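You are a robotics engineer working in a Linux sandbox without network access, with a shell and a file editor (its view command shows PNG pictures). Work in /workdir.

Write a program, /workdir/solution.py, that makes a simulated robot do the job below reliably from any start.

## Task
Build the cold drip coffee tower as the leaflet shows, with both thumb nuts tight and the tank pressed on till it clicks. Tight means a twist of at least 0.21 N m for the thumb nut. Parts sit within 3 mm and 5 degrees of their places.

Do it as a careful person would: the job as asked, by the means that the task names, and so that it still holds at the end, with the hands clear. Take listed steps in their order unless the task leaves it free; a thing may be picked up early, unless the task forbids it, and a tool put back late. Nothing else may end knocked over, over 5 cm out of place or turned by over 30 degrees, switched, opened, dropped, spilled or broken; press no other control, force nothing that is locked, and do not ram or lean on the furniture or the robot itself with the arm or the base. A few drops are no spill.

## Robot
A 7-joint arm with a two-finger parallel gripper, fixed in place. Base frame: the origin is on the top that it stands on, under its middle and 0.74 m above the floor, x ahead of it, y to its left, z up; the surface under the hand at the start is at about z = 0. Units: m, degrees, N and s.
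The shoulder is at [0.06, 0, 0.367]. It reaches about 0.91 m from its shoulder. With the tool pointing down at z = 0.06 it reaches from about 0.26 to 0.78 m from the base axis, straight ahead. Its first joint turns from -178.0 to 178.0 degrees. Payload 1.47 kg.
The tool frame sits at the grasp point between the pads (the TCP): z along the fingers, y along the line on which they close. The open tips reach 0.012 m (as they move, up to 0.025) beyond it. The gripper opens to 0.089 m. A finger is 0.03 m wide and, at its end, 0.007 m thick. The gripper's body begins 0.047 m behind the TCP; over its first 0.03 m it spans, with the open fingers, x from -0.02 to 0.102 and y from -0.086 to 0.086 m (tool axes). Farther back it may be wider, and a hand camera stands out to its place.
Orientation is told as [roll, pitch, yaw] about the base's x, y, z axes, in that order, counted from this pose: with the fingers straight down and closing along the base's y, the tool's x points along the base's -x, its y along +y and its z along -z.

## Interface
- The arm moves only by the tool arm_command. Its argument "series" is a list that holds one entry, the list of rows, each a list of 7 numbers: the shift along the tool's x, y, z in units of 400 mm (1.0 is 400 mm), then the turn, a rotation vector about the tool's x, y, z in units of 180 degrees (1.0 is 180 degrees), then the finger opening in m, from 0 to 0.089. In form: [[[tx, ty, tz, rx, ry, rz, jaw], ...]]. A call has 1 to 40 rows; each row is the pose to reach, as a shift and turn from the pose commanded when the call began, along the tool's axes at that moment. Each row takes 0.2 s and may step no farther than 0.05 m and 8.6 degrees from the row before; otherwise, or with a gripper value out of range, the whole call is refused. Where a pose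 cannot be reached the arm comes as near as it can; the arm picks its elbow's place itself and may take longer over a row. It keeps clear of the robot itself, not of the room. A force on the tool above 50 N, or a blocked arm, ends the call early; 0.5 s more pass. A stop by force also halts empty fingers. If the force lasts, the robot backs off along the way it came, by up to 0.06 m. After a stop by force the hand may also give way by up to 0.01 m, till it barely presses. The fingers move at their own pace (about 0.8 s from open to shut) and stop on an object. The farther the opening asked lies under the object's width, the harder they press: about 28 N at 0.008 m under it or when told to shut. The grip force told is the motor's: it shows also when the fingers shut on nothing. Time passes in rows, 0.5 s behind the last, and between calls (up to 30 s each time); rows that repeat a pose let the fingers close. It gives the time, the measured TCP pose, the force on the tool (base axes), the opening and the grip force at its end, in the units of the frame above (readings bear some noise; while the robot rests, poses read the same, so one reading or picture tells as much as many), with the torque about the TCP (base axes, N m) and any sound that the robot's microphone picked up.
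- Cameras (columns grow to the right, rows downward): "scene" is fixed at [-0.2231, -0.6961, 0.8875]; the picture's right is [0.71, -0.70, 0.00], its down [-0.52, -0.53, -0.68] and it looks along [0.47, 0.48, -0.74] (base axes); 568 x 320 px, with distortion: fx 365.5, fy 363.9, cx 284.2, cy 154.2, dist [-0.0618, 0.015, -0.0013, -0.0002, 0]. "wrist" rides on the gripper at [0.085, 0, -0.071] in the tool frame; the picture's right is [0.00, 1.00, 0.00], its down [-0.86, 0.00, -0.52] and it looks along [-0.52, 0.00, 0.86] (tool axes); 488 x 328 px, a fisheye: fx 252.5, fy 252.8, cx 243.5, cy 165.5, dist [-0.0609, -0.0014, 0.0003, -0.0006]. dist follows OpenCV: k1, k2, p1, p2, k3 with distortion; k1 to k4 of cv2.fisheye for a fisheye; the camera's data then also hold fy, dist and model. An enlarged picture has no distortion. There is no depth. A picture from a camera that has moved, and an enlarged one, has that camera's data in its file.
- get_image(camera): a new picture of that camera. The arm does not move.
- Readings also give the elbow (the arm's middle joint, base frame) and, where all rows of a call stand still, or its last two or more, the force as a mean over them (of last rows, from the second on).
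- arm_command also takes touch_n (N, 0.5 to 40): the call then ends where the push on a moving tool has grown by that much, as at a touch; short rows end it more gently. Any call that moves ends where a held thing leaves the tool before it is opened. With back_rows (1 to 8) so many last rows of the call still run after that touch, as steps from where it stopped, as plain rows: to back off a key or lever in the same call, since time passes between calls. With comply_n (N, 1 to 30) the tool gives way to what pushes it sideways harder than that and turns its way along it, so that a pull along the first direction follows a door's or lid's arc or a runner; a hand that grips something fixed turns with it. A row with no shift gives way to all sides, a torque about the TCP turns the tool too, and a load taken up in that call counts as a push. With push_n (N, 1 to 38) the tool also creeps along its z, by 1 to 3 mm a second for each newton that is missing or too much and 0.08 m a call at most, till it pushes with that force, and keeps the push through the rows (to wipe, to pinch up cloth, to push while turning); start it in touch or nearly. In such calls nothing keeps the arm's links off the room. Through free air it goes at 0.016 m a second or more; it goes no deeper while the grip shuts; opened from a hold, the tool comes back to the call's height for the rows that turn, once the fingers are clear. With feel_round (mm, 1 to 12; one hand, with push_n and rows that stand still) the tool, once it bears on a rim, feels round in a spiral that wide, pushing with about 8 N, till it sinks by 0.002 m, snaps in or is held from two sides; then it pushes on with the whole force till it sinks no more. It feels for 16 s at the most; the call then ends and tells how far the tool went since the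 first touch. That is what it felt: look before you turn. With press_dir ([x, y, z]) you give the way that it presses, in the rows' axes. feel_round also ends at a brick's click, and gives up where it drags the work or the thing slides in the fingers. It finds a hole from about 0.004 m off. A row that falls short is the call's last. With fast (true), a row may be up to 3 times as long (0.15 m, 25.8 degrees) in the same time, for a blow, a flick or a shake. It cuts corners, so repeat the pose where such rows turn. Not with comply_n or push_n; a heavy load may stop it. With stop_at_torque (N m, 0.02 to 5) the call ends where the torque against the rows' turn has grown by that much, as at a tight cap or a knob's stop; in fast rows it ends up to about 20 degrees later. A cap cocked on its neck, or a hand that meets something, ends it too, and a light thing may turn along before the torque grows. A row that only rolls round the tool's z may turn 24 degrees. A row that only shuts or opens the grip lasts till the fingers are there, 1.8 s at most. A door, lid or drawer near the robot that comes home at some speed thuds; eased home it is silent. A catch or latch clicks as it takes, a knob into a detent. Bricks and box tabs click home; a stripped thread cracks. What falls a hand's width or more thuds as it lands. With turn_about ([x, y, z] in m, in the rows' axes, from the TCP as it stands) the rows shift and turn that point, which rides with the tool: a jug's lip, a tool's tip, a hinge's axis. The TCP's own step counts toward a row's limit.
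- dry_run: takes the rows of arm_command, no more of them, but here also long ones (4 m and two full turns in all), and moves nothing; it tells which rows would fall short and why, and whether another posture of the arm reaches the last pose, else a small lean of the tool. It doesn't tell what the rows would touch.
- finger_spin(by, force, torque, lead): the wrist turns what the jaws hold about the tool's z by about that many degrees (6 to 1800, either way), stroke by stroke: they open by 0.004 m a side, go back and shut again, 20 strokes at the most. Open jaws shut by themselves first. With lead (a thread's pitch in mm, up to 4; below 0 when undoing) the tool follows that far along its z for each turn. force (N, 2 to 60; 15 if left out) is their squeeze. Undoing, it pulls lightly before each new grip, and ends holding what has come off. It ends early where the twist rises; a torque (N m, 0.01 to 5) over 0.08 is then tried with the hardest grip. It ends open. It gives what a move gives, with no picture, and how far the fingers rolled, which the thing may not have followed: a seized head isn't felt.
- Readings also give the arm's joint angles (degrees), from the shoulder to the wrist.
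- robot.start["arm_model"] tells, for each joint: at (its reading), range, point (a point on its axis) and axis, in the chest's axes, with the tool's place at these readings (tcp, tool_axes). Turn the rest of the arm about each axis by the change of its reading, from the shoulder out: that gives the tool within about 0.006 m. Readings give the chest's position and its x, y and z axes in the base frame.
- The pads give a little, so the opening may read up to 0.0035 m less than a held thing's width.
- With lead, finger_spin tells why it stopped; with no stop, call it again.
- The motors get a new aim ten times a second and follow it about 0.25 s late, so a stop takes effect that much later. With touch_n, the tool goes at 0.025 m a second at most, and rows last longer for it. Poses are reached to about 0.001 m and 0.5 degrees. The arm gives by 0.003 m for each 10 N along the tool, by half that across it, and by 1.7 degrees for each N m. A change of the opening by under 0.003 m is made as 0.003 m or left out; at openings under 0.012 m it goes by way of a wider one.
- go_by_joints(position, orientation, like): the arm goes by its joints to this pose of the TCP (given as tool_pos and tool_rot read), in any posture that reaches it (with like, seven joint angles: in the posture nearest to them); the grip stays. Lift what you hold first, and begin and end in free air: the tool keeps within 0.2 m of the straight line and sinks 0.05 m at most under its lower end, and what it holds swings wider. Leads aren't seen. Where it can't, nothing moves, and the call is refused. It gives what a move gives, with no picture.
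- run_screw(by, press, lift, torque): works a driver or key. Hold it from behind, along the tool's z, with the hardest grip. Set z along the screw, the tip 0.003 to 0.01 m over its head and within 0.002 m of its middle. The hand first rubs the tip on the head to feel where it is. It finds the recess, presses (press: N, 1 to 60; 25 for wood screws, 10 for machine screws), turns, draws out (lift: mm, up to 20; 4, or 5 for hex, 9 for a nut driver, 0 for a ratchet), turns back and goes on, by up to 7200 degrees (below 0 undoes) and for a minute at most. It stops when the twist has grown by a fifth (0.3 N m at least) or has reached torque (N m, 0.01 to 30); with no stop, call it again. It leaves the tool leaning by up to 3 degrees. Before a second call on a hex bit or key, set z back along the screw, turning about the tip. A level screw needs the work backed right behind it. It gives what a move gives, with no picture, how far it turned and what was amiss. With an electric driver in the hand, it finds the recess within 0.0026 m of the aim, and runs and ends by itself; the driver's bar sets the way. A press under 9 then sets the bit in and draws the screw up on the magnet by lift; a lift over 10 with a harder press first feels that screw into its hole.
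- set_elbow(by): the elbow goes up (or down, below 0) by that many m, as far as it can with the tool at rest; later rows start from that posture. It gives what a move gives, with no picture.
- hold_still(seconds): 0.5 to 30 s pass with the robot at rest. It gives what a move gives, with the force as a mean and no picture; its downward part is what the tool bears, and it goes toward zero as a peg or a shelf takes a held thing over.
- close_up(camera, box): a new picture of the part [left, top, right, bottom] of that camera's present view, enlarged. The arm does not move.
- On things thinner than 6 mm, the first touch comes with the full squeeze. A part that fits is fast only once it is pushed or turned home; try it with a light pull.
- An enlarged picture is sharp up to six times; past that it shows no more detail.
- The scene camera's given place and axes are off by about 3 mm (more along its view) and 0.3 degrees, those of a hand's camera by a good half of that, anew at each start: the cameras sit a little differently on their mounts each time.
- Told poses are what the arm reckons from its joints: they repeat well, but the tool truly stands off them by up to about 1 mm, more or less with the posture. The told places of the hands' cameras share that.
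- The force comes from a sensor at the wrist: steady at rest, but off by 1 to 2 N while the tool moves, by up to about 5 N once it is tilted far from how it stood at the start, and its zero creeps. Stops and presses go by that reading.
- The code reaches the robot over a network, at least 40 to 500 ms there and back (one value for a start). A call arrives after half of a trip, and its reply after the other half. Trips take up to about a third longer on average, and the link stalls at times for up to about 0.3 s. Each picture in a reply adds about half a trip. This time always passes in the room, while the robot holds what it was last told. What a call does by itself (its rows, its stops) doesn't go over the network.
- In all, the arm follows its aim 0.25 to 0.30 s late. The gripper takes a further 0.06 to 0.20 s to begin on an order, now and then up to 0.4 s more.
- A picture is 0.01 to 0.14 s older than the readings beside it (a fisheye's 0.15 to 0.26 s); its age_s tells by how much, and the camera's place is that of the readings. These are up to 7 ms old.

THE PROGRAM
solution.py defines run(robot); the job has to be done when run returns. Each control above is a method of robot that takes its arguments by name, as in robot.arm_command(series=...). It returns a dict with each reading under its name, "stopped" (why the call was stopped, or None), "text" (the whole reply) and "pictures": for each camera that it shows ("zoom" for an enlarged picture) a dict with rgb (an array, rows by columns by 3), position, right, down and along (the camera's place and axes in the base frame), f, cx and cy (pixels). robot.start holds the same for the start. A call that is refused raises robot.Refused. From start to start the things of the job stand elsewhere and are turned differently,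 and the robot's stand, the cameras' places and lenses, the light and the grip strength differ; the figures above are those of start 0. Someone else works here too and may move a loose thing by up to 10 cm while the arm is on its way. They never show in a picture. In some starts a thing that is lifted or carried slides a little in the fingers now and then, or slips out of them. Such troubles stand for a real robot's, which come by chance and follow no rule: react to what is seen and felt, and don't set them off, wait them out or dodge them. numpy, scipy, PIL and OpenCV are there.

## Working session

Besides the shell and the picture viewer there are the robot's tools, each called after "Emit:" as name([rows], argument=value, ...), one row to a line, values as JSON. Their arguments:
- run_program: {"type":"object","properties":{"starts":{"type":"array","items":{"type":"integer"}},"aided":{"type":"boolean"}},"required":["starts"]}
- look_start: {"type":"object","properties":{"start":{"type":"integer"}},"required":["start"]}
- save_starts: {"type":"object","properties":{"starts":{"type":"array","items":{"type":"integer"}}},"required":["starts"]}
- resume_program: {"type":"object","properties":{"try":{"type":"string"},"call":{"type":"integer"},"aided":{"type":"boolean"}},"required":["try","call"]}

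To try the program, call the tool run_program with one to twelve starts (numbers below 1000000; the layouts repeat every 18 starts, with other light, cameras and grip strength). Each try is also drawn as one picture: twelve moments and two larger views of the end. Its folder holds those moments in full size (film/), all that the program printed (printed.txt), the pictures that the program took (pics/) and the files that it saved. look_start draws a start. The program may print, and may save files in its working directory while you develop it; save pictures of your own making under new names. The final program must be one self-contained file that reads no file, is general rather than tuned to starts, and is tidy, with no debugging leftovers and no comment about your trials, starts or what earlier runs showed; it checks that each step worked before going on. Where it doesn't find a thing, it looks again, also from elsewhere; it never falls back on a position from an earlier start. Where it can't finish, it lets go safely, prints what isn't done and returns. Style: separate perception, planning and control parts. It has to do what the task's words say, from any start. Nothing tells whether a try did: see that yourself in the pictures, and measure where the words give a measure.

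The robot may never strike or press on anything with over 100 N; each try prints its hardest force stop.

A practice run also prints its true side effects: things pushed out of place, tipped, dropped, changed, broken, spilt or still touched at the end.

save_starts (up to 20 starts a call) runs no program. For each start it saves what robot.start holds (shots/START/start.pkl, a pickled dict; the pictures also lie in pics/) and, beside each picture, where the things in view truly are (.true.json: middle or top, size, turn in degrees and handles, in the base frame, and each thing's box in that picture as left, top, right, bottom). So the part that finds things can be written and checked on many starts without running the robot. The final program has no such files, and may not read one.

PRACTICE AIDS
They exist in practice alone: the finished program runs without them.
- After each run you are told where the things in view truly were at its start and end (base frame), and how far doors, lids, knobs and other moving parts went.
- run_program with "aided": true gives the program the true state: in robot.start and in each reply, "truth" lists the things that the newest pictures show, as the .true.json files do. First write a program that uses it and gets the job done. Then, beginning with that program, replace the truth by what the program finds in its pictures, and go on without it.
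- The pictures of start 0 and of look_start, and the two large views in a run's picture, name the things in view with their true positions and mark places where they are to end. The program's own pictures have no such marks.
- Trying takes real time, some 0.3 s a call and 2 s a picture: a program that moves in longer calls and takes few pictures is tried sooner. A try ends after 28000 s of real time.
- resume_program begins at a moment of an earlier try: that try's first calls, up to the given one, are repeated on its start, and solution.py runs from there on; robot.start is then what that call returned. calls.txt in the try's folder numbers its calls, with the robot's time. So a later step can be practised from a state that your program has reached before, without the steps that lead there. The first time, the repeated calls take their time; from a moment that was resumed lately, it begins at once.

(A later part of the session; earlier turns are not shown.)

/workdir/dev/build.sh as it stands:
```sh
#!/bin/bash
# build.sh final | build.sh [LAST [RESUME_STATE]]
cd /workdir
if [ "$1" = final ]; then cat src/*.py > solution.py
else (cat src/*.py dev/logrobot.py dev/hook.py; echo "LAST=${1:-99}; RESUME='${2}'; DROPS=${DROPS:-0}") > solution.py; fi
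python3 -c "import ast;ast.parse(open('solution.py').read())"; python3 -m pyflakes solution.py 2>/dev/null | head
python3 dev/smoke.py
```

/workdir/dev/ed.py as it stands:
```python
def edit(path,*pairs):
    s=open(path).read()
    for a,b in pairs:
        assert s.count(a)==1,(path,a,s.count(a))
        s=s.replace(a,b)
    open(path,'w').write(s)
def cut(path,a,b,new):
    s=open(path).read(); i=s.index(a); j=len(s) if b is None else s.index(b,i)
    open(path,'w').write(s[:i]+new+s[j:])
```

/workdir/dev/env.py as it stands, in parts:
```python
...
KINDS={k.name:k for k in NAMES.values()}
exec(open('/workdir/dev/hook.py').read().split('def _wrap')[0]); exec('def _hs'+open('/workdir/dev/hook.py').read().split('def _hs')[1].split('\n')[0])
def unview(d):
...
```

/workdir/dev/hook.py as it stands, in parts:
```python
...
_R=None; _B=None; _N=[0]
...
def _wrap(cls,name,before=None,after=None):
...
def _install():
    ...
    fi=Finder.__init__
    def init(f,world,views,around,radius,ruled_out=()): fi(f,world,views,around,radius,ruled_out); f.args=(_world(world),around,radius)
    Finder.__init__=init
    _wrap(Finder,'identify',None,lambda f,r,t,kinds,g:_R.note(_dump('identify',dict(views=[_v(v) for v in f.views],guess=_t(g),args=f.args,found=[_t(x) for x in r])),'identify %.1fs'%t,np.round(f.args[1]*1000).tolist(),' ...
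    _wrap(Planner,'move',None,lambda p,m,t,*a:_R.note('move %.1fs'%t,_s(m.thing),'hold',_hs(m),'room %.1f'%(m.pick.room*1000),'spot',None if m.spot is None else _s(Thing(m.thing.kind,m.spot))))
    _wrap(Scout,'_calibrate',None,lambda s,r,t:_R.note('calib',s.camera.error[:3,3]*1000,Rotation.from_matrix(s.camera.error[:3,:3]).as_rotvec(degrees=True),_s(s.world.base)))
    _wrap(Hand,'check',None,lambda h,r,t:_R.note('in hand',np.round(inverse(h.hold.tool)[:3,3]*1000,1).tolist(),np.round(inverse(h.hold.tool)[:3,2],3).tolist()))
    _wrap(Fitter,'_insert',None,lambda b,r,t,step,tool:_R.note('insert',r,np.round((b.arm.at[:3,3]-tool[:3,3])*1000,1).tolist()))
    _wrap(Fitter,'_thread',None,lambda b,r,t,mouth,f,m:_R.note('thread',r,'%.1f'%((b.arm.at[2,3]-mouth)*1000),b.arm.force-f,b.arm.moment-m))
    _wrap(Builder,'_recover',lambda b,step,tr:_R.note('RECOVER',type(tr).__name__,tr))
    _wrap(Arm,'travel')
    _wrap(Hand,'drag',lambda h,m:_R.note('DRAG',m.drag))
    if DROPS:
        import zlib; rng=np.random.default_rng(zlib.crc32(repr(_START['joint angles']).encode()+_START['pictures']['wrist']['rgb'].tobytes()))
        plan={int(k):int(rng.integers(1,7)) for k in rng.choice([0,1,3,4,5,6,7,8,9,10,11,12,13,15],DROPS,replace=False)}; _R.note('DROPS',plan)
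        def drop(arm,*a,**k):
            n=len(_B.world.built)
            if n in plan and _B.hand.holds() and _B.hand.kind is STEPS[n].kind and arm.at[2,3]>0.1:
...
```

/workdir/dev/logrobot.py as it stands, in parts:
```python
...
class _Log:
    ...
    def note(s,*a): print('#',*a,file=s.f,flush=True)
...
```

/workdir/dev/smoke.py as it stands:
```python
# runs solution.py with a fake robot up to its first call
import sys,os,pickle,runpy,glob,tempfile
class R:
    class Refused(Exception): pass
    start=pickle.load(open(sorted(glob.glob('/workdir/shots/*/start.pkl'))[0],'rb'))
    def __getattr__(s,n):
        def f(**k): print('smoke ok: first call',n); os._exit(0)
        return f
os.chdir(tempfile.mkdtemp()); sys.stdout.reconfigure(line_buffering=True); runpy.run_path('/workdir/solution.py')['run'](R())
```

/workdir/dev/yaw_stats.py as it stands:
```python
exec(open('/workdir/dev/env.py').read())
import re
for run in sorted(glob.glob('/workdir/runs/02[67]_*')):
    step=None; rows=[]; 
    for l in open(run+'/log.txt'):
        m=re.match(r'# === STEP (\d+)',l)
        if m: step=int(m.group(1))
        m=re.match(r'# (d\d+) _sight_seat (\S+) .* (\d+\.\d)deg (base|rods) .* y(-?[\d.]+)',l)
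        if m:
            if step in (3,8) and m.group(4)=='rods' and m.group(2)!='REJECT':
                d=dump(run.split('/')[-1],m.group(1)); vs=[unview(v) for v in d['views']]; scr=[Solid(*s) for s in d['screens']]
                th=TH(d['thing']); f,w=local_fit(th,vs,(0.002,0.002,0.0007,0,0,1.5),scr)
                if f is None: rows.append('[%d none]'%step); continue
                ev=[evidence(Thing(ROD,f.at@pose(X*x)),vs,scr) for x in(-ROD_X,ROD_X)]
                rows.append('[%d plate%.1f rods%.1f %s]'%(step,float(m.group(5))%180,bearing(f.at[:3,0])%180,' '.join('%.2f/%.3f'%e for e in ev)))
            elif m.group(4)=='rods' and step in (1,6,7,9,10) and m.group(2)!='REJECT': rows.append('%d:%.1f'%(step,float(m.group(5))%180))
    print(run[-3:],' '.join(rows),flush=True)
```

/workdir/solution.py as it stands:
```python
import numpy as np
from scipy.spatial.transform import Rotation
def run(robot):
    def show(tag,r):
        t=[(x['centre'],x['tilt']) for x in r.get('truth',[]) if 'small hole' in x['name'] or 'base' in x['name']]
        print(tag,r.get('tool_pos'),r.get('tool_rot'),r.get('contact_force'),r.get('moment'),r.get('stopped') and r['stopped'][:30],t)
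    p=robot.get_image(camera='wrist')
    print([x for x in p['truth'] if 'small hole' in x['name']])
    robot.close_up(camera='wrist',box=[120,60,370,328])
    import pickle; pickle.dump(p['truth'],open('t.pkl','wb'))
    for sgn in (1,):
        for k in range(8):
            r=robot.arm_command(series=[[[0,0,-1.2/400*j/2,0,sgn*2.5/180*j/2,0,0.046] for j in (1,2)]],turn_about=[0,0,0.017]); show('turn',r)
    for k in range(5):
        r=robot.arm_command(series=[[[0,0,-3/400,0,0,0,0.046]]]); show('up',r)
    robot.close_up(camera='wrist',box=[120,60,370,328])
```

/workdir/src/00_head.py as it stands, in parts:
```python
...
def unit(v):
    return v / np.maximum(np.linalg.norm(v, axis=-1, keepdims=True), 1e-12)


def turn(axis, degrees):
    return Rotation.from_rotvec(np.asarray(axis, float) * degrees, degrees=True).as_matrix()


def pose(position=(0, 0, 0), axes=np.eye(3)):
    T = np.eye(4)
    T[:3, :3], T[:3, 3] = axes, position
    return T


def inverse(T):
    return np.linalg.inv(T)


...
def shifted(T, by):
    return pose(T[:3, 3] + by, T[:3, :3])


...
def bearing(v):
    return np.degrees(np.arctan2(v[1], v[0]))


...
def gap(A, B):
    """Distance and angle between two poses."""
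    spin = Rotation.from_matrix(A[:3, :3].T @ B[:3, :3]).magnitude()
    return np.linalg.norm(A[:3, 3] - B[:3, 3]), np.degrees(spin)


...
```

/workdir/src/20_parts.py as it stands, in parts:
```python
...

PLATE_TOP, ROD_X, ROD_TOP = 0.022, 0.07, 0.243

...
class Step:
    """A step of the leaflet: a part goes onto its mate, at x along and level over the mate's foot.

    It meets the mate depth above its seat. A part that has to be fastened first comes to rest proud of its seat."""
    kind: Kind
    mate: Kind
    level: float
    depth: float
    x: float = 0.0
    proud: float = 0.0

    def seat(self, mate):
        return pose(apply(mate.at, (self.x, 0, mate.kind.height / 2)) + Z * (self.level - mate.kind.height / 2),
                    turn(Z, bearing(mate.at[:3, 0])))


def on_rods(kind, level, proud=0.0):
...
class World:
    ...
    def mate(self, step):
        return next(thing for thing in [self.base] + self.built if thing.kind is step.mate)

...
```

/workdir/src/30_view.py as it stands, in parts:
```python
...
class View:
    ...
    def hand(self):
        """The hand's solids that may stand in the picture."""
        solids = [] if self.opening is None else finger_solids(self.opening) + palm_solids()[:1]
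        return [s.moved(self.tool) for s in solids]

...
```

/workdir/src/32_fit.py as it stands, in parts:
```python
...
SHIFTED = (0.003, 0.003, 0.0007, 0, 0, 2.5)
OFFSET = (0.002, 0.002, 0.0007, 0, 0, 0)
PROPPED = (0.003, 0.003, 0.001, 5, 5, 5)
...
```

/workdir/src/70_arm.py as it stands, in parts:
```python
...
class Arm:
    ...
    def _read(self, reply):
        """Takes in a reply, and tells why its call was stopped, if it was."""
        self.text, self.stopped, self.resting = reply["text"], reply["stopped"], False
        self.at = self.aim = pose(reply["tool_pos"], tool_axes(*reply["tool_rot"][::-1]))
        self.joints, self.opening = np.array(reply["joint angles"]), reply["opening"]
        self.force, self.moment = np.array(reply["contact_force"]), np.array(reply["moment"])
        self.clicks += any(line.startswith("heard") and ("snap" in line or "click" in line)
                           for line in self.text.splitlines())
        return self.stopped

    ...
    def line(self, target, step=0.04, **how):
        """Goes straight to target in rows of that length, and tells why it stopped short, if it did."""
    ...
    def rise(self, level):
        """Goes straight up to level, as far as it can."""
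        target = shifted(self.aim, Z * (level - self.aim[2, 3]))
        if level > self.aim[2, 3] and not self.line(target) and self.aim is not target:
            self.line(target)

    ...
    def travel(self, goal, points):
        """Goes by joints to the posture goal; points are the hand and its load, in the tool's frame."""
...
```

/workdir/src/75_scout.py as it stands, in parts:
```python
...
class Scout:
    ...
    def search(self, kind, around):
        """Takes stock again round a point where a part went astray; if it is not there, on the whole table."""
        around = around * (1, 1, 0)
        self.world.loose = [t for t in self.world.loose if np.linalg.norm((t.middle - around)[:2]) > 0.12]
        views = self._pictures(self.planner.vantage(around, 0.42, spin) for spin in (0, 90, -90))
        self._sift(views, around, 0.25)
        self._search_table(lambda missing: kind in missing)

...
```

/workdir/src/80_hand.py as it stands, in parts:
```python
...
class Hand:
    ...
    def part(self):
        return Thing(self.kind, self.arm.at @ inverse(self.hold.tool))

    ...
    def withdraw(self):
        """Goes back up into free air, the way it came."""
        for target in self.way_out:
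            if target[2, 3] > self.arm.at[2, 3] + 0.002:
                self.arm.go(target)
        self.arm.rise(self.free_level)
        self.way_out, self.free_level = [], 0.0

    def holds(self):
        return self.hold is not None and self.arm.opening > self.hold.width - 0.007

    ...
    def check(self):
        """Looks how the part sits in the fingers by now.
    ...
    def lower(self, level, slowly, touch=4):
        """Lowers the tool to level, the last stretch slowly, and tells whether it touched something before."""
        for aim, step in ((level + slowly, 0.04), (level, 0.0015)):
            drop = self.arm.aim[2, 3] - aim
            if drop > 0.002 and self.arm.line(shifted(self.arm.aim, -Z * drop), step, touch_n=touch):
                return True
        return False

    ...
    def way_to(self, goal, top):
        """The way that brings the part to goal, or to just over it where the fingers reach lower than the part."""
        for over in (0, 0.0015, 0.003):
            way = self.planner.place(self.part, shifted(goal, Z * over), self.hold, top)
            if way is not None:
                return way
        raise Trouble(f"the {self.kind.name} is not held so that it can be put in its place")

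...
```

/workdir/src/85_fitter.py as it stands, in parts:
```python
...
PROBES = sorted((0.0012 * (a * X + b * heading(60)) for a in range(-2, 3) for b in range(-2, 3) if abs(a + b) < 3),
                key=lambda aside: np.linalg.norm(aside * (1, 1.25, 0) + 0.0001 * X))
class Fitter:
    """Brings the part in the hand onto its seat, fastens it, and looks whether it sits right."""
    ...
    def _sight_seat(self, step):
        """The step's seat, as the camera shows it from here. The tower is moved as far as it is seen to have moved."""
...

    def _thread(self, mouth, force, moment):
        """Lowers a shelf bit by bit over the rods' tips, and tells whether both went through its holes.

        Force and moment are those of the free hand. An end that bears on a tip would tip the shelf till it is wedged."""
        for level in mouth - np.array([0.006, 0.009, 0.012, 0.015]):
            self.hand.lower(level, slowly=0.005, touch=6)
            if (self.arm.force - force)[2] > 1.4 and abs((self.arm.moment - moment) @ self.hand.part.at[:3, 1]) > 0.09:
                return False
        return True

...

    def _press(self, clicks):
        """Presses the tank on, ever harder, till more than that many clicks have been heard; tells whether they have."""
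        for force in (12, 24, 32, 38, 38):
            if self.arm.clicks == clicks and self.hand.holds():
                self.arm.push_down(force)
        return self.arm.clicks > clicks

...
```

```bash
cd /workdir && cp -r src /tmp/src_027 && cp -r src dev/src_027 && cat dev/ed.py && python3 - <<'EOF'
import sys; sys.path.insert(0,'/workdir/dev')
from ed import *
edit('/workdir/src/32_fit.py',("OFFSET = (0.002, 0.002, 0.0007, 0, 0, 0)","OFFSET = (0.002, 0.002, 0.0007, 0, 0, 0.6)"))
EOF
sed -i 's/(0.002,0.002,0.0007,0,0,1.5)/OFFSET/' dev/yaw_stats.py; sed -i "s/for run in sorted(glob.glob('\/workdir\/runs\/02\[67\]_\*')):/for run in sorted(glob.glob('\/workdir\/runs\/02[67]_*1[345][1367]')):/" dev/yaw_stats.py; export OMP_NUM_THREADS=1 OPENBLAS_NUM_THREADS=1; python3 dev/yaw_stats.py | sed -E 's/ [0-9.]+\/[0-9.]+//g'; for r in runs/02[67]_*; do awk '/=== STEP 3/{p=1} /=== STEP 4/{p=0} p' $r/log.txt | grep "_fit_slid\|_fit_held" | tail -3 | awk '{printf "%s %s ", $4,$(NF>0?0:0)~/ t[0-9.]+ /?substr($0,match($0,/ t[0-9.]+ /),6):""} END{print ""}'; done | head -24 | paste - - 
```

```text
def edit(path,*pairs):
    s=open(path).read()
    for a,b in pairs:
        assert s.count(a)==1,(path,a,s.count(a))
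        s=s.replace(a,b)
    open(path,'w').write(s)
def cut(path,a,b,new):
    s=open(path).read(); i=s.index(a); j=len(s) if b is None else s.index(b,i)
    open(path,'w').write(s[:i]+new+s[j:])
133 1:24.2 [3 plate24.1 rods24.0] 6:24.1 7:24.1 [8 plate24.2 rods24.2] 9:24.1 10:24.0
136 1:102.4 [3 plate102.0 rods102.0] 6:102.1 7:102.2 7:102.3 [8 plate102.2 rods102.1] 9:102.2 10:102.1
137 1:138.0 [3 plate137.8 rods137.9] 6:137.8 7:138.0 [8 plate137.2 rods138.0] [8 plate137.2 rods138.0] [8 plate137.1 rods137.9] 9:137.4 10:137.9
141 1:80.9 [3 plate80.7 rods80.8] 6:80.8 7:80.3 [8 plate80.3 rods80.2] 9:80.2 10:80.3
143 1:76.0 [3 plate76.3 rods76.3] 6:76.4 7:76.1 [8 plate76.2 rods76.1] 9:76.4 10:76.2
146 1:51.8 [3 plate51.3 rods51.4] 6:51.4 7:51.5 [8 plate51.5 rods51.4] [8 plate51.5 rods51.5] [8 plate51.5 rods51.4] [8 plate51.5 rods51.5] 9:51.5 10:51.4
147 1:96.0 [3 plate95.9 rods95.9] 6:95.8 7:95.8 [8 plate96.0 rods95.8] 9:95.9 10:95.9
151 1:24.1 [3 plate24.9 rods24.9] 6:24.8 7:24.8 [8 plate25.0 rods25.0] 9:25.0 10:25.0
153 1:132.3 [3 plate132.7 rods132.7] [3 plate132.7 rods132.6] 6:132.9 7:132.7 [8 plate133.5 rods132.7]
157 1:78.7 [3 plate78.5 rods78.4] 6:78.8 7:78.5 [8 plate78.6 rods78.5] 9:78.6 10:78.6
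w1.23  t0.3  w1.23  t0.3  w1.23  t0.2  	w1.04  t0.2  w1.25  t0.7  w1.25  t1.3  
	w1.14  t0.2  w1.18  t1.1  w1.15  t0.5  
w1.24  t0.2  w1.24  t0.1  w1.03  t1.5  	w1.18  t0.3  w1.18  t0.5  w1.15  t0.6  
w1.09  t0.2  w1.18  t0.4  w1.18  t0.1  	w1.25  t0.2  w1.25  t0.4  w1.25  t0.1  
w1.14  t0.3  w1.20  t1.1  w1.19  t0.3  	w1.16  t0.0  w1.26  t0.1  w1.26  t0.2  
w1.16  t0.2  w1.19  t1.6  w1.15  t0.6  	w1.11  t0.3  w1.19  t0.6  w1.19  t0.6  
w1.01  t0.0  w1.23  t1.2  w1.21  t0.1  	w1.15  t0.2  w1.22  t0.4  w1.23  t0.3  
w1.26  t0.1  w1.28  t0.5  w1.29  t0.2  	w1.19  t0.1  w1.25  t0.2  w1.26  t0.1  
w1.22  t0.2  w1.25  t0.9  w1.24  t0.6  	w1.11  t0.3  w1.22  t1.6  w1.18  t0.5  
w1.15  t0.3  w1.16  t0.7  w1.19  t0.2  	w1.19  t0.2  w1.25  t0.7  w1.27  t0.5  
w1.32  t0.1  w1.30  t0.3  w1.28  t0.3  	w1.02  t0.1  w1.13  t1.0  w1.12  t0.1  
w1.26  t0.1  w1.28  t0.0  w1.28  t0.1  	w1.01  t0.2  w1.18  t0.9  w1.11  t1.1  
```

```bash
cd /workdir && python3 - <<'EOF'
import sys; sys.path.insert(0,'/workdir/dev')
from ed import *
p='/workdir/src/85_fitter.py'
cut(p,"    def _thread(self","    def _press(self",'''    def _enter(self, step, tool):
        """Tries a round part at its mouth and a little beside it, and tells whether it has gone in."""
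        rest, mouth, rim = tool[2, 3] + step.proud, tool[2, 3] + step.depth, -np.inf
        probed, inside = (mouth - 0.006, mouth - 0.004) if step.deep else (rest - 0.004, rest + 0.0022)
        for count, aside in enumerate(PROBES):
            if count:
                rim = max(rim, self.arm.at[2, 3])
                self.arm.rise(max(rim + 0.003, mouth + 0.003))
                self.arm.go(shifted(tool, turn(Z, bearing(tool[:3, 1]) - 90) @ aside + Z * (self.arm.aim - tool)[2, 3]))
            for touch in (4, 8):
                self.hand.lower(probed, slowly=mouth + 0.006 - probed, touch=touch)
                if self.arm.at[2, 3] < max(inside, rim - 0.0038) or not self.hand.holds():
                    return True
        return False

    def _feel_past(self, narrow, probes, force, moment):
        """Lowers a shelf bit by bit past the level narrow, giving way to what pushes or turns it, and tells whether it got by.

        Force and moment are those of the free hand. Where the shelf just bears on something, it tries the next probe."""
        sidesteps = list(np.diff(probes, axis=0))
        for _ in range(70):
            level, middle = self.arm.at[2, 3], pose(self.hand.part.middle)
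            push = self.arm.force - force
            twist = (self.arm.moment - moment + np.cross((self.arm.at - middle)[:3, 3], push))[2]
            aside = unit(push * (1, 1, 0)) * 0.0005 * (np.hypot(*push[:2]) > 0.9)
            askew = np.sign(twist) * 0.3 * (abs(twist) > 0.05)
            if push[2] > 1.0 or self.arm.stopped:
                if not sidesteps:
                    break
                self.arm.rise(level + 0.003)
                aside = aside if aside.any() or askew else sidesteps.pop(0)
            elif level < narrow - 0.006:
                return True
            drop = np.clip(level - narrow - 0.002, 0.0015, 0.005)
            self.arm.line(middle @ pose(aside - Z * drop, turn(Z, askew)) @ inverse(middle) @ self.arm.aim, 0.0015, touch_n=8)
        return False

    def _thread(self, step, tool):
        """Brings a shelf over the rods' tips and past the ends of their threads, and tells whether it got there.

        An end that bears on a rod tips the shelf in the fingers till it is wedged, so it is looked at behind both narrows."""
        mouth = tool[2, 3] + step.depth
        self.hand.lower(mouth + 0.005, slowly=0.0)
        free, hold = (self.arm.force, self.arm.moment), self.hand.hold
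        for narrow, spread in ((mouth, 1.0), (mouth - THREAD, 0.5)):
            if not self._feel_past(narrow, np.array(PROBES) * spread, *free):
                return False
            self.hand.check()
            if gap(self.hand.hold.tool, hold.tool)[1] > 3:
                return False
        return True

    def _insert(self, step, tool):
        """Lowers the part till it rests on its seat, where the tool is at the pose tool, and tells whether it got there."""
        if not (self._enter if step.kind.round else self._thread)(step, tool):
            return False
        rest = tool[2, 3] + step.proud
        for touch in (6, 10) if step.deep else ():
            if self.arm.at[2, 3] > rest + 0.0015 and self.hand.holds():
                self.hand.lower(rest - 0.005, slowly=0.013, touch=touch)
        return not step.deep or self.arm.at[2, 3] < rest + 0.005

''')
edit('/workdir/src/20_parts.py',("PLATE_TOP, ROD_X, ROD_TOP = 0.022, 0.07, 0.243","PLATE_TOP, ROD_X, ROD_TOP, THREAD = 0.022, 0.07, 0.243, 0.021"),
("""    proud: float = 0.0

    def seat""","""    proud: float = 0.0

    @property
    def deep(self):
        return self.depth > self.proud + 0.012

    def seat"""))
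edit('/workdir/dev/hook.py',("""    _wrap(Fitter,'_thread',None,lambda b,r,t,mouth,f,m:_R.note('thread',r,'%.1f'%((b.arm.at[2,3]-mouth)*1000),b.arm.force-f,b.arm.moment-m))
""","""    _wrap(Fitter,'_feel_past',None,lambda b,r,t,narrow,pr,f,m:_R.note('past',r,'%.1f'%((b.arm.at[2,3]-narrow)*1000),b.arm.force-f,b.arm.moment-m))
    if _os.path.exists('/workdir/dev/EXP.py'): exec(open('/workdir/dev/EXP.py').read(),globals())
"""))
EOF
cat > dev/EXP.py <<'EOF'
_bi=Fitter.build_in
def _exp(self,step):
    seat = step.seat(self.world.mate(step))
    way = self.hand.way_to(seat, TOWER_TOP)
    for inj in [(0,1.0,0),(0,0,0.8),(0,-1.6,0),(0.8,0.8,-0.7),(1.5,0,0),(0,0,-1.5),(0,1.2,1.0)]:
        self.arm.travel(way.joints, self.hand.points)
        sighted = self._sight_seat(step); self.hand.check()
        _R.note('INJECT',inj)
        sighted=sighted@pose((inj[0]/1000,inj[1]/1000,0),turn(Z,inj[2]))
        tool = sighted @ inverse(seat) @ way.at @ self.hand.hold.tool
        self.arm.go(shifted(tool, Z * (way.poses[0] - way.poses[-1])[2, 3]))
        self.hand.free_level = self.arm.aim[2, 3]
        r=self._thread(step,tool); _R.note('THREAD',r)
        self.hand.withdraw()
        if self.arm.force[2]<-6: _R.note('LIFTED'); raise SystemError
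    return _bi(self,step)
Fitter.build_in=_exp
EOF
grep -n "def unit" -A3 src/00_head.py; dev/build.sh 8 /workdir/runs/027_start153/state08.pkl
```

```text
33:def unit(v):
34-    return v / np.maximum(np.linalg.norm(v, axis=-1, keepdims=True), 1e-12)
35-
36-
smoke ok: first call arm_command
```

Emit:
resume_program(try="027_start153", call=567, aided=true)

```text
start 153: the program ran to its end; ended at 1590 s after 562 calls; force stops 0; side effects: none; picture: runs/030_start153/film.png
truly, at the start (base frame, m): drip tower base middle [0.257, -0.187, 0.122], turned 132.0 degrees; long sleeve middle [0.633, 0.01, 0.063], turned -132.0 degrees; short sleeve middle [0.403, -0.136, 0.038], turned -8.0 degrees; rod collar middle [0.634, 0.086, 0.004], turned 118.0 degrees; long sleeve middle [0.586, -0.042, 0.063], turned -132.0 degrees; short sleeve middle [0.782, 0.019, 0.038], turned 171.0 degrees; rod collar middle [0.628, -0.143, 0.004], turned -96.0 degrees; wide hole shelf middle [0.32, 0.164, 0.025], turned -168.0 degrees; small hole shelf middle [0.338, 0.078, 0.025], turned -168.0 degrees; small carafe middle [0.095, -0.262, 0.037], turned -79.0 degrees; grounds cup middle [0.021, -0.521, 0.033], turned -77.0 degrees; stem filter middle [0.108, -0.458, 0.038], turned 67.0 degrees; drip valve middle [0.354, -0.086, 0.02], turned -175.0 degrees; tank lid middle [-0.121, -0.24, 0.015], turned 55.0 degrees; thumb nut middle [0.592, 0.206, 0.008], turned 163.0 degrees; thumb nut middle [0.42, -0.198, 0.008], turned -167.0 degrees
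truly, at the end (base frame, m): drip tower base middle [0.257, -0.187, 0.122], turned 133.0 degrees; long sleeve middle [0.209, -0.136, 0.074], turned 158.0 degrees; short sleeve middle [0.304, -0.239, 0.174], turned -8.0 degrees; rod collar middle [0.634, 0.086, 0.004], turned 118.0 degrees; rod collar middle [0.628, -0.143, 0.004], turned -96.0 degrees; wide hole shelf middle [0.257, -0.187, 0.132], turned -48.0 degrees; small hole shelf middle [0.257, -0.188, 0.217], turned 132.0 degrees; grounds cup middle [0.256, -0.188, 0.142], turned -3.0 degrees; stem filter middle [0.257, -0.187, 0.151], turned 109.0 degrees; drip valve middle [0.354, -0.086, 0.02], turned -175.0 degrees; tank lid middle [-0.121, -0.24, 0.015], turned 55.0 degrees; thumb nut middle [0.592, 0.206, 0.008], turned 163.0 degrees; thumb nut middle [0.42, -0.198, 0.008], turned -167.0 degrees; water tank middle [0.17, -0.364, 0.028], turned 171.0 degrees; leaflet middle [0.478, -0.348, 0.133], turned -135.0 degrees; shelf rest middle [0.329, 0.121, 0.01], turned -168.0 degrees
Trying again: the small-hole shelf has slid in the fingers.
The tower is built.
```

```bash
cd /workdir; cat > dev/thr.py <<'EOF'
import sys,re
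out=[]
for l in open('/workdir/runs/%s/log.txt'%sys.argv[1]):
    if l.startswith('#'):
        if re.search('INJECT|THREAD|past|RECOVER|insert',l): print(' '.join(out) if len(sys.argv)>2 else len(out),'\n ',l.strip()[:110]) if 'INJ' not in l else print(l.strip()); out=[]
        elif '_fit_slid' in l or '_fit_held' in l or 'tipped' in l:
            m=re.search(r'(_fit_\w+|tipped) (\S+).* (t[\d.]+) y',l); t=re.search(r"hole shelf', \[[^]]*\], (\d+)",l); out.append('<%s %s %s T%s>'%(m.group(1)[5:],m.group(2),m.group(3),t and t.group(1)))
    elif "'touch_n': 8" in l:
        v=re.findall(r'\[(-?[\d.]+), (-?[\d.]+), (-?[\d.]+)\]',l); z=float(v[0][2])*1000; F=v[2]; M=v[3]
        out.append('%.1f(%s,%s,%s|%s)%s'%(z,*F,M[2],'S' if 'stopped' in l else ''))
EOF
python3 dev/thr.py 030_start153 v | cut -c1-1100
```

```text
# INJECT (0, 1.0, 0)
266.9(-0.2,-0.2,-0.2|0.01) 266.1(-0.3,-0.1,-0.3|0.02) 264.9(0.1,-0.1,0.0|0.0) 262.4(0.9,1.0,0.4|0.01) 261.4(0.3,0.4,0.1|0.01) 260.0(0.1,0.1,-0.3|0.03) 259.0(0.2,-0.1,-0.3|0.01) 
  # past True -6.5 [0.5 0.  0. ] [0.01 0.02 0.  ]
<held w1.23 t0.1 T1> <slid w1.32 t0.6 T1> <held w1.26 t1.3 T1> 253.3(-0.2,0.2,-0.3|0.01) 248.3(0.1,0.1,-0.1|0.02) 246.5(-0.1,-0.1,-0.2|0.01) 245.4(0.0,0.1,-0.3|0.0) 243.6(0.2,0.1,-0.2|0.03) 242.2(0.0,0.0,-0.1|0.02) 241.0(-0.1,0.0,-0.3|0.01) 238.9(-0.1,0.1,-0.1|0.01) 237.6(0.1,-0.1,-0.2|0.01) 
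  # past True -6.9 [0.4 0.  0.1] [0.   0.05 0.  ]
<held w1.11 t0.1 T1> <slid w1.24 t0.9 T1> <held w1.15 t1.3 T1> 
  # THREAD True
# INJECT (0, 0, 0.8)
268.4(-0.2,-0.1,0.1|0.01) 267.2(0.0,-0.2,-0.1|0.01) 265.4(0.4,-0.1,0.6|-0.02) 263.9(0.6,0.1,0.7|-0.03) 262.6(0.7,-0.1,0.6|-0.03) 261.0(0.5,0.0,0.7|-0.03) 259.1(0.3,-0.1,0.7|-0.03) 
  # past True -6.6 [0.2 0.1 0.7] [ 0.02 -0.05 -0.04]
<held REJECT t0.1 T5> <slid w1.23 t5.1 T5> <held REJECT t1.4 T5> 
  # THREAD False
# INJECT (0, -1.6, 0)
269.0(-0.2,0.0,-0.1|0.01) 266.6(0.1,0.0,-0.1|0.0) 265.6(-0.1,0.0,0.0|0.01) 264.6(-0.2,0.0,0.0|0.02) 262.4(-0.1,0.1,-0.2|0.01) 261.4(-0.3,-0.1,-0.3|0.02) 260.2(-0.1,0.1,-0.1|0.01) 
  # past True -6.0 [ 0.1 -0.1  0. ] [0.03 0.01 0.  ]
<held w1.18 t0.2 T1> <slid w1.19 t0.2 T1> <held REJECT t8.0 T1> 254.9(-0.3,0.0,0.0|0.02) 249.3(-0.1,0.1,-0.1|0.01) 247.2(-0.2,0.1,0.1|0.02) 245.8(-0.3,0.1,0.2|0.01) 244.2(-0.4,-0.2,0.5|0.04) 242.7(-0.2,0.2,0.1|0.01) 241.5(-0.2,0.1,0.1|0.02) 239.6(-0.3,0.1,0.1|0.01) 238.5(-0.2,0.2,0.2|0.01) 
  # past True -6.7 [0.  0.  0.3] [0.01 0.   0.  ]
<held w1.22 t0.1 T1> <slid w1.24 t0.4 T1> <held REJECT t8.0 T1> 
  # THREAD True
# INJECT (0.8, 0.8, -0.7)
268.7(0.0,0.0,0.1|0.01) 267.5(0.0,0.2,0.1|0.01) 264.9(0.2,0.1,0.2|0.01) 263.8(-0.1,0.4,0.3|0.01) 263.2(0.6,0.1,1.0|0.05) 261.4(0.5,0.3,0.9|0.04) 259.6(0.5,0.4,1.1|0.04) 
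  # past True -6.8 [0.7 0.4 0.8] [-0.08 -0.04  0.02]
<held w1.06 t0.3 T4> <slid w1.29 t4.2 T4> <held REJECT t8.1 T4> 
  # THREAD False
# INJECT (1.5, 0, 0)
267.0(0.0,0.3,0.4|0.0) 266.0(0.1,0.1,0.4|0.01) 265.2(0.5,0.1,0.6|-0.01) 264.8(2.7,0.6,2.3|0.0) 266.3(0.1,0.3,0.2|0.01) 265.3(0.0,0.3,0.2|0.01) 263.6(0.7,0.3,0.9|0.04) 262.3(2.3,-0.9,1.7|0.01) 264.0(0.3,0.2,0.2|0.0) 262.9(0.2,0.2,0.2|0.0) 261.0(0.4,0.1,0.5|0.01) 260.1(1.0,0.3,0.7|0.04) 257.7(0.8,0.4,0.4|0.04) 
  # past True -7.9 [0.9 0.  0. ] [-0.04  0.    0.02]
<held w1.04 t0.3 T3> <slid w1.23 t3.4 T3> <held w1.22 t2.7 T3> 253.1(0.5,0.3,0.3|0.02) 247.9(0.1,0.3,0.2|0.01) 246.9(0.1,0.2,0.3|0.01) 245.2(0.5,0.3,0.4|0.01) 242.9(0.6,0.2,0.6|0.01) 241.8(0.5,0.0,0.2|0.01) 240.5(0.7,0.1,0.2|0.01) 238.8(0.4,0.3,0.7|0.0) 237.7(0.4,0.4,1.1|0.0) 
  # past True -6.9 [0.5 0.  0.7] [ 0.03  0.08 -0.02]
<held w1.11 t0.3 T2> <slid w1.24 t2.2 T2> <held w1.24 t2.6 T2> 
  # THREAD True
# INJECT (0, 0, -1.5)
269.1(0.3,0.4,0.3|0.0) 267.7(0.2,0.3,0.3|0.0) 265.5(0.4,0.3,0.3|0.01) 265.1(0.6,0.2,1.7|0.06) 266.8(0.3,0.4,0.0|0.0) 265.3(0.3,0.3,0.1|0.01) 264.6(-0.3,1.1,2.8|0.09) 266.0(0.4,0.4,0.3|0.0) 264.8(0.2,0.4,0.4|0.0) 264.4(0.4,0.5,2.7|0.08) 266.0(0.1,0.6,0.0|0.01) 264.5(0.4,0.4,0.2|0.01) 263.0(0.5,0.6,0.0|0.0) 261.4(0.5,0.5,0.2|0.0) 260.2(0.3,0.5,0.1|0.0) 
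  # past True -6.3 [-0.1  0.1  0. ] [-0.01 -0.01 -0.01]
<held w1.30 t0.3 T1> <slid w1.30 t0.4 T1> <held w1.11 t1.5 T1> 254.2(0.2,0.4,0.0|0.0) 250.0(0.2,0.5,0.0|0.01) 247.7(0.2,0.6,-0.2|0.01) 246.3(0.4,0.4,0.1|0.01) 244.6(0.5,0.4,0.1|0.01) 242.3(0.5,0.3,-0.1|0.01) 241.3(0.4,0.6,0.1|0.01) 240.0(0.3,0.5,0.0|0.01) 238.1(0.3,0.4,0.0|0.01) 
  # past True -7.4 [-0.1  0.  -0.1] [-0.02 -0.01  0.  ]
<held w1.12 t0.3 T1> <slid w1.19 t0.9 T1> <held w1.04 t1.5 T1> 
  # THREAD True
# INJECT (0, 1.2, 1.0)
267.8(0.3,0.4,0.3|0.01) 266.7(0.2,0.4,0.2|0.01) 265.8(0.1,0.3,0.6|0.02) 264.1(0.5,0.1,0.9|0.01) 262.5(0.4,0.2,1.0|0.01) 261.7(0.8,0.3,1.1|0.0) 259.8(0.6,0.4,1.1|0.0) 
  # past True -6.5 [0.4 0.  0.6] [0.04 0.04 0.  ]
<held REJECT t0.2 T5> <slid w1.16 t5.5 T5> <held REJECT t2.2 T5> 
  # THREAD False
<held w1.12 t0.1 T2> <slid w1.31 t2.6 T2> <held REJECT t7.6 T2> 
  # RECOVER Trouble the small-hole shelf has slid in the fingers
# INJECT (0, 1.0, 0)
267.3(0.2,0.5,0.5|0.01) 266.3(0.2,0.6,0.4|0.01) 264.8(0.8,0.8,1.5|0.0) 266.5(0.2,0.5,0.4|0.01) 266.1(1.2,0.3,1.9|0.03) 267.4(0.4,0.2,0.1|0.01) 266.2(0.2,0.4,0.2|0.01) 265.2(1.4,0.5,1.1|0.01) 264.7(0.7,2.4,4.5|0.02) 266.4(0.2,0.5,0.4|0.02) 264.9(1.0,0.8,1.9|0.02) 266.7(0.1,0.5,0.3|0.01) 265.0(0.2,0.6,0.5|0.01) 263.1(0.3,0.5,0.5|0.01) 261.8(0.0,0.6,0.4|0.01) 260.7(0.2,0.6,0.5|0.01) 258.8(0.1,0.6,0.5|0.01) 
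  # past True -6.7 [-0.2  0.1  0.2] [ 0.   -0.04  0.01]
<held w1.21 t0.0 T0> <slid w1.33 t0.5 T0> <held w1.28 t0.7 T0> 254.4(0.1,0.6,0.3|0.0) 249.3(0.3,0.7,0.3|0.01) 245.7(0.2,0.5,0.3|0.01) 244.6(0.0,0.5,0.4|0.02) 243.8(0.1,0.5,0.5|0.01) 241.6(-0.2,0.6,0.3|0.01) 240.5(-0.1,0.6,0.4|0.01) 238.4(0.0,0.6,0.3|0.02) 
  # past True -6.1 [-0.3  0.1  0. ] [ 0.   -0.03  0.02]
<held w1.04 t0.0 T2> <slid w1.21 t1.6 T2> <held w1.07 t0.7 T2> 
  # THREAD True
# INJECT (0, 0, 0.8)
268.0(0.2,0.5,0.2|0.02) 266.6(0.1,0.5,0.3|0.01) 265.3(0.1,0.6,0.3|0.02) 263.0(0.4,0.6,0.4|0.0) 262.0(0.3,0.4,0.4|0.0) 260.7(0.3,0.5,0.3|0.01) 258.4(0.4,0.6,0.4|0.01) 
  # past True -7.6 [ 0.2  0.2 -0.1] [-0.02  0.01  0.  ]
<held w1.29 t0.2 T0> <slid w1.32 t0.6 T0> <held REJECT t6.2 T0> 253.7(0.4,0.4,0.5|0.02) 248.6(0.6,0.6,0.5|-0.01) 247.4(0.5,0.6,0.3|0.01) 245.5(0.8,1.1,0.5|-0.05) 244.1(0.5,0.7,0.5|-0.01) 243.2(0.8,0.5,0.6|0.0) 241.5(1.1,0.4,1.2|-0.01) 239.7(0.8,0.6,1.0|-0.02) 238.6(0.3,0.4,0.6|-0.03) 
  # past True -6.4 [0.1 0.  0.1] [-0.01 -0.02 -0.04]
<held w1.01 t0.1 T3> <slid w1.26 t2.9 T3> <held w0.99 t6.1 T3> 
  # THREAD True
# INJECT (0, -1.6, 0)
268.4(0.1,0.6,0.1|0.02) 266.1(0.2,0.7,0.2|0.03) 265.2(0.2,0.4,0.1|0.02) 263.6(0.0,0.3,0.9|0.03) 262.5(0.3,-0.1,0.8|0.04) 261.0(0.2,0.0,0.8|0.04) 259.3(0.2,0.3,1.0|0.04) 
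  # past True -6.8 [-0.1 -0.2  0.8] [0.   0.04 0.02]
<held REJECT t0.2 T4> <slid w1.26 t4.7 T4> <held w1.05 t2.6 T4> 
  # THREAD False
# INJECT (0.8, 0.8, -0.7)
268.5(0.1,0.7,0.1|0.01) 267.3(0.0,0.9,0.0|0.01) 266.1(0.0,0.7,0.0|0.01) 263.8(1.2,-0.2,0.5|-0.02) 262.9(0.3,0.3,0.8|0.01) 261.4(0.8,1.8,0.6|0.11) 259.0(0.0,0.7,0.0|0.0) 
  # past True -7.4 [0. 0. 0.] [ 0.    0.01 -0.01]
<held REJECT t0.1 T5> <slid w1.27 t4.9 T5> <held w1.14 t3.3 T5> 
  # THREAD False
# INJECT (1.5, 0, 0)
268.7(0.2,0.7,0.0|0.01) 267.3(0.2,0.6,-0.1|0.02) 265.5(1.1,0.2,1.2|0.01) 264.9(1.5,0.0,3.4|0.02) 266.5(0.1,0.6,-0.1|0.02) 264.7(0.7,0.5,0.4|0.0) 263.7(1.2,0.1,0.1|0.03) 261.5(0.6,0.3,0.0|0.02) 260.2(0.5,0.4,-0.2|0.02) 259.0(0.7,0.3,-0.1|0.02) 
  # past True -7.1 [ 0.6 -0.2 -0.3] [-0.01  0.04  0.02]
<held w1.33 t0.1 T0> <slid w1.32 t0.1 T0> <held w1.04 t2.8 T0> 253.2(0.3,0.4,-0.1|0.01) 248.9(0.4,0.5,-0.1|0.02) 246.6(0.3,0.6,0.0|0.02) 245.7(0.4,0.6,0.1|0.01) 244.1(0.3,0.6,-0.1|0.01) 241.9(0.7,0.5,0.1|0.02) 240.5(0.4,0.5,-0.3|0.02) 239.6(0.5,0.5,-0.1|0.01) 237.1(0.2,0.7,0.0|0.02) 
  # past True -8.0 [ 0.1  0.2 -0.2] [-0.03  0.02  0.02]
<held w1.20 t0.1 T0> <slid w1.21 t0.6 T0> <held w0.98 t2.8 T0> 
  # THREAD True
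# INJECT (0, 0, -1.5)
267.8(0.3,0.4,0.0|0.01) 266.8(0.3,0.6,0.0|0.01) 265.6(0.2,0.5,-0.1|0.0) 265.3(-0.5,1.3,2.9|0.02) 267.6(0.4,0.6,0.1|0.0) 265.6(0.3,0.6,0.0|0.0) 263.5(0.2,0.3,0.7|-0.01) 262.9(0.5,0.5,0.8|0.01) 261.1(0.6,0.2,0.9|0.0) 258.9(0.7,0.4,0.9|0.0) 
  # past True -7.0 [ 0.8 -0.1  0.8] [-0.02  0.03 -0.01]
<held REJECT t0.2 T6> <slid w1.28 t6.0 T6> <held w1.21 t5.0 T6> 
  # THREAD False
# INJECT (0, 1.2, 1.0)
268.1(0.5,0.5,0.1|0.02) 267.0(0.4,0.5,0.0|0.01) 265.3(0.4,0.3,0.9|0.02) 264.6(0.5,0.2,1.1|0.01) 266.4(0.7,0.5,0.0|0.01) 265.4(1.0,0.3,0.4|0.03) 264.3(3.1,0.9,2.2|0.07) 265.8(0.9,0.4,0.0|0.03) 264.7(0.6,0.3,-0.1|0.02) 262.5(0.5,0.4,0.5|0.01) 261.7(0.6,0.4,0.9|0.02) 260.1(0.9,0.5,1.4|0.04) 261.4(-0.6,0.6,0.0|-0.03) 260.4(-0.2,0.9,0.1|0.0) 
  # past True -6.0 [-0.6  0.3  0.2] [-0.01 -0.02 -0.01]
<held REJECT t0.2 T6> <slid w1.25 t5.6 T6> <held REJECT t2.2 T6> 
  # THREAD False
<held w1.21 t0.3 T1> <slid w1.25 t0.8 T1> <held REJECT t3.7 T1> 268.4(0.2,0.6,0.2|0.0) 267.2(-0.1,0.5,0.2|0.01) 265.0(0.5,0.7,0.7|0.03) 264.2(0.7,1.0,1.0|0.04) 262.0(0.5,0.8,0.9|0.05) 260.9(0.6,0.7,1.0|0.05) 258.5(0.4,0.5,0.0|0.04) 
  # past True -7.2 [ 0.1  0.1 -0.2] [ 0.01 -0.06  0.03]
<held REJECT t0.1 T3> <slid w1.24 t2.7 T3> <held w1.19 t3.5 T3> 254.1(0.4,0.7,0.0|0.04) 249.0(2.3,0.6,0.4|0.11) 246.5(1.0,0.5,0.3|0.05) 245.1(0.6,0.5,0.1|0.03) 244.1(0.7,1.1,0.4|-0.05) 242.9(0.8,0.6,0.0|-0.04) 240.1(0.5,0.3,-0.1|0.02) 239.1(0.5,0.2,0.0|0.02) 238.2(0.4,0.2,0.7|0.03) 
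  # past True -6.5 [ 0.1 -0.2  0.5] [0.04 0.01 0.02]
<held w1.25 t2.6 T3> <slid w1.25 t2.5 T3> <held w1.18 t3.4 T3> 
  # insert True [0.8, -0.3, -0.1]
```

```bash
cd /workdir && python3 - <<'EOF'
import sys; sys.path.insert(0,'/workdir/dev')
from ed import *
p='/workdir/src/85_fitter.py'
edit(p,("(abs(twist) > 0.05)","(abs(twist) > 0.035)"),("if push[2] > 1.0 or","if push[2] > 0.55 or"),
("""slowly=0.0)
        free, hold""","""slowly=0.0)
        self.arm.rest()
        free, hold"""))
edit('/workdir/src/70_arm.py',("""np.array(reply["contact_force"]), np""","""np.array(reply.get("mean force", reply["contact_force"])), np"""))
EOF
grep -h "hold_still" runs/030_start153/log.txt | head -3 | cut -c1-260; grep -n "=== STEP [38]" runs/027_start146/log.txt; sed -i 's/^_bi=Fitter.build_in/_bi=Fitter.build_in; _once=[]/; s/for inj in \[\(.*\)\]:/for inj in [\1][len(_once):]:\n        _once.append(1)/' dev/EXP.py; cat dev/EXP.py | head -8; dev/build.sh 3 /workdir/runs/027_start146/state03.pkl
```

```text
4 [7] hold_still {'seconds': 0.5} 936.5 [0.3383, 0.0773, 0.1619] [0.1, 0.0, -168.1] [0.1, -0.2, -0.2] [0.03, 0.0, 0.01] 0.0763 0.1 [14.7, -15.7, 0.9, 164.9, 0.4, 30.8, 3.4] mean force: [0.09, -0.13, -0.04]
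8 [12] hold_still {'seconds': 0.5} 944.2 [0.3383, 0.0773, 0.06] [0.0, 0.0, -168.1] [0.1, -0.1, -0.1] [0.02, -0.01, 0.01] 0.0763 0.0 [14.8, 11.9, 0.4, 164.1, -1.4, 4.0, 4.7] mean force: [-0.01, -0.09, -0.1]
12 [17] hold_still {'seconds': 0.5} 950.1 [0.3383, 0.0775, 0.0426] [0.0, 0.0, -168.1] [-0.3, -0.4, 0.6] [0.04, -0.03, 0.02] 0.0581 26.5 [15.2, 17.0, 0.0, 163.1, -1.6, -0.1, 4.8] mean force: [-0.24, -0.44, 0.49]
318:# === STEP 3 wide-hole shelf call 232
675:# === STEP 8 small-hole shelf call 468
_bi=Fitter.build_in; _once=[]
def _exp(self,step):
    seat = step.seat(self.world.mate(step))
    way = self.hand.way_to(seat, TOWER_TOP)
    for inj in [(0,1.0,0),(0,0,0.8),(0,-1.6,0),(0.8,0.8,-0.7),(1.5,0,0),(0,0,-1.5),(0,1.2,1.0)][len(_once):]:
        _once.append(1)
        self.arm.travel(way.joints, self.hand.points)
        sighted = self._sight_seat(step); self.hand.check()
smoke ok: first call arm_command
```

Emit:
resume_program(try="027_start146", call=232, aided=true)

```text
start 146: the program ran to its end; ended at 1031 s after 378 calls; force stops 0; side effects: none; picture: runs/031_start146/film.png
truly, at the start (base frame, m): drip tower base middle [0.276, -0.115, 0.122], turned -128.0 degrees; long sleeve middle [0.672, 0.059, 0.063], turned -135.0 degrees; short sleeve middle [0.601, 0.059, 0.048], turned 78.0 degrees; rod collar middle [0.559, 0.125, 0.004], turned -97.0 degrees; long sleeve middle [0.622, 0.01, 0.063], turned -135.0 degrees; short sleeve middle [0.589, -0.123, 0.01], turned -136.0 degrees; rod collar middle [0.496, 0.268, 0.004], turned -65.0 degrees; wide hole shelf middle [0.332, 0.139, 0.025], turned -115.0 degrees; small hole shelf middle [0.412, 0.102, 0.025], turned -115.0 degrees; small carafe middle [0.15, -0.502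, 0.037], turned 49.0 degrees; grounds cup middle [0.395, -0.182, 0.033], turned 84.0 degrees; stem filter middle [-0.104, -0.351, 0.038], turned 149.0 degrees; drip valve middle [0.059, -0.269, 0.02], turned 91.0 degrees; tank lid middle [0.083, -0.36, 0.015], turned 75.0 degrees; thumb nut middle [0.718, -0.085, 0.008], turned -27.0 degrees; thumb nut middle [0.654, 0.167, 0.008], turned 171.0 degrees
truly, at the end (base frame, m): drip tower base middle [0.276, -0.115, 0.122], turned -128.0 degrees; long sleeve middle [0.32, -0.06, 0.075], turned -61.0 degrees; short sleeve middle [0.602, 0.059, 0.048], turned 77.0 degrees; rod collar middle [0.559, 0.125, 0.004], turned -97.0 degrees; long sleeve middle [0.233, -0.17, 0.075], turned -106.0 degrees; short sleeve middle [0.589, -0.123, 0.01], turned -136.0 degrees; rod collar middle [0.496, 0.268, 0.004], turned -65.0 degrees; wide hole shelf middle [0.276, -0.116, 0.132], turned 52.0 degrees; small hole shelf middle [0.412, 0.102, 0.025], turned -115.0 degrees; small carafe middle [0.277, -0.115, 0.059], turned 146.0 degrees; grounds cup middle [0.395, -0.182, 0.033], turned 84.0 degrees; stem filter middle [-0.104, -0.351, 0.038], turned 149.0 degrees; drip valve middle [0.059, -0.269, 0.02], turned 91.0 degrees; tank lid middle [0.083, -0.36, 0.015], turned 75.0 degrees; thumb nut middle [0.718, -0.085, 0.008], turned -27.0 degrees; thumb nut middle [0.654, 0.167, 0.008], turned 171.0 degrees
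The tower is built.
```

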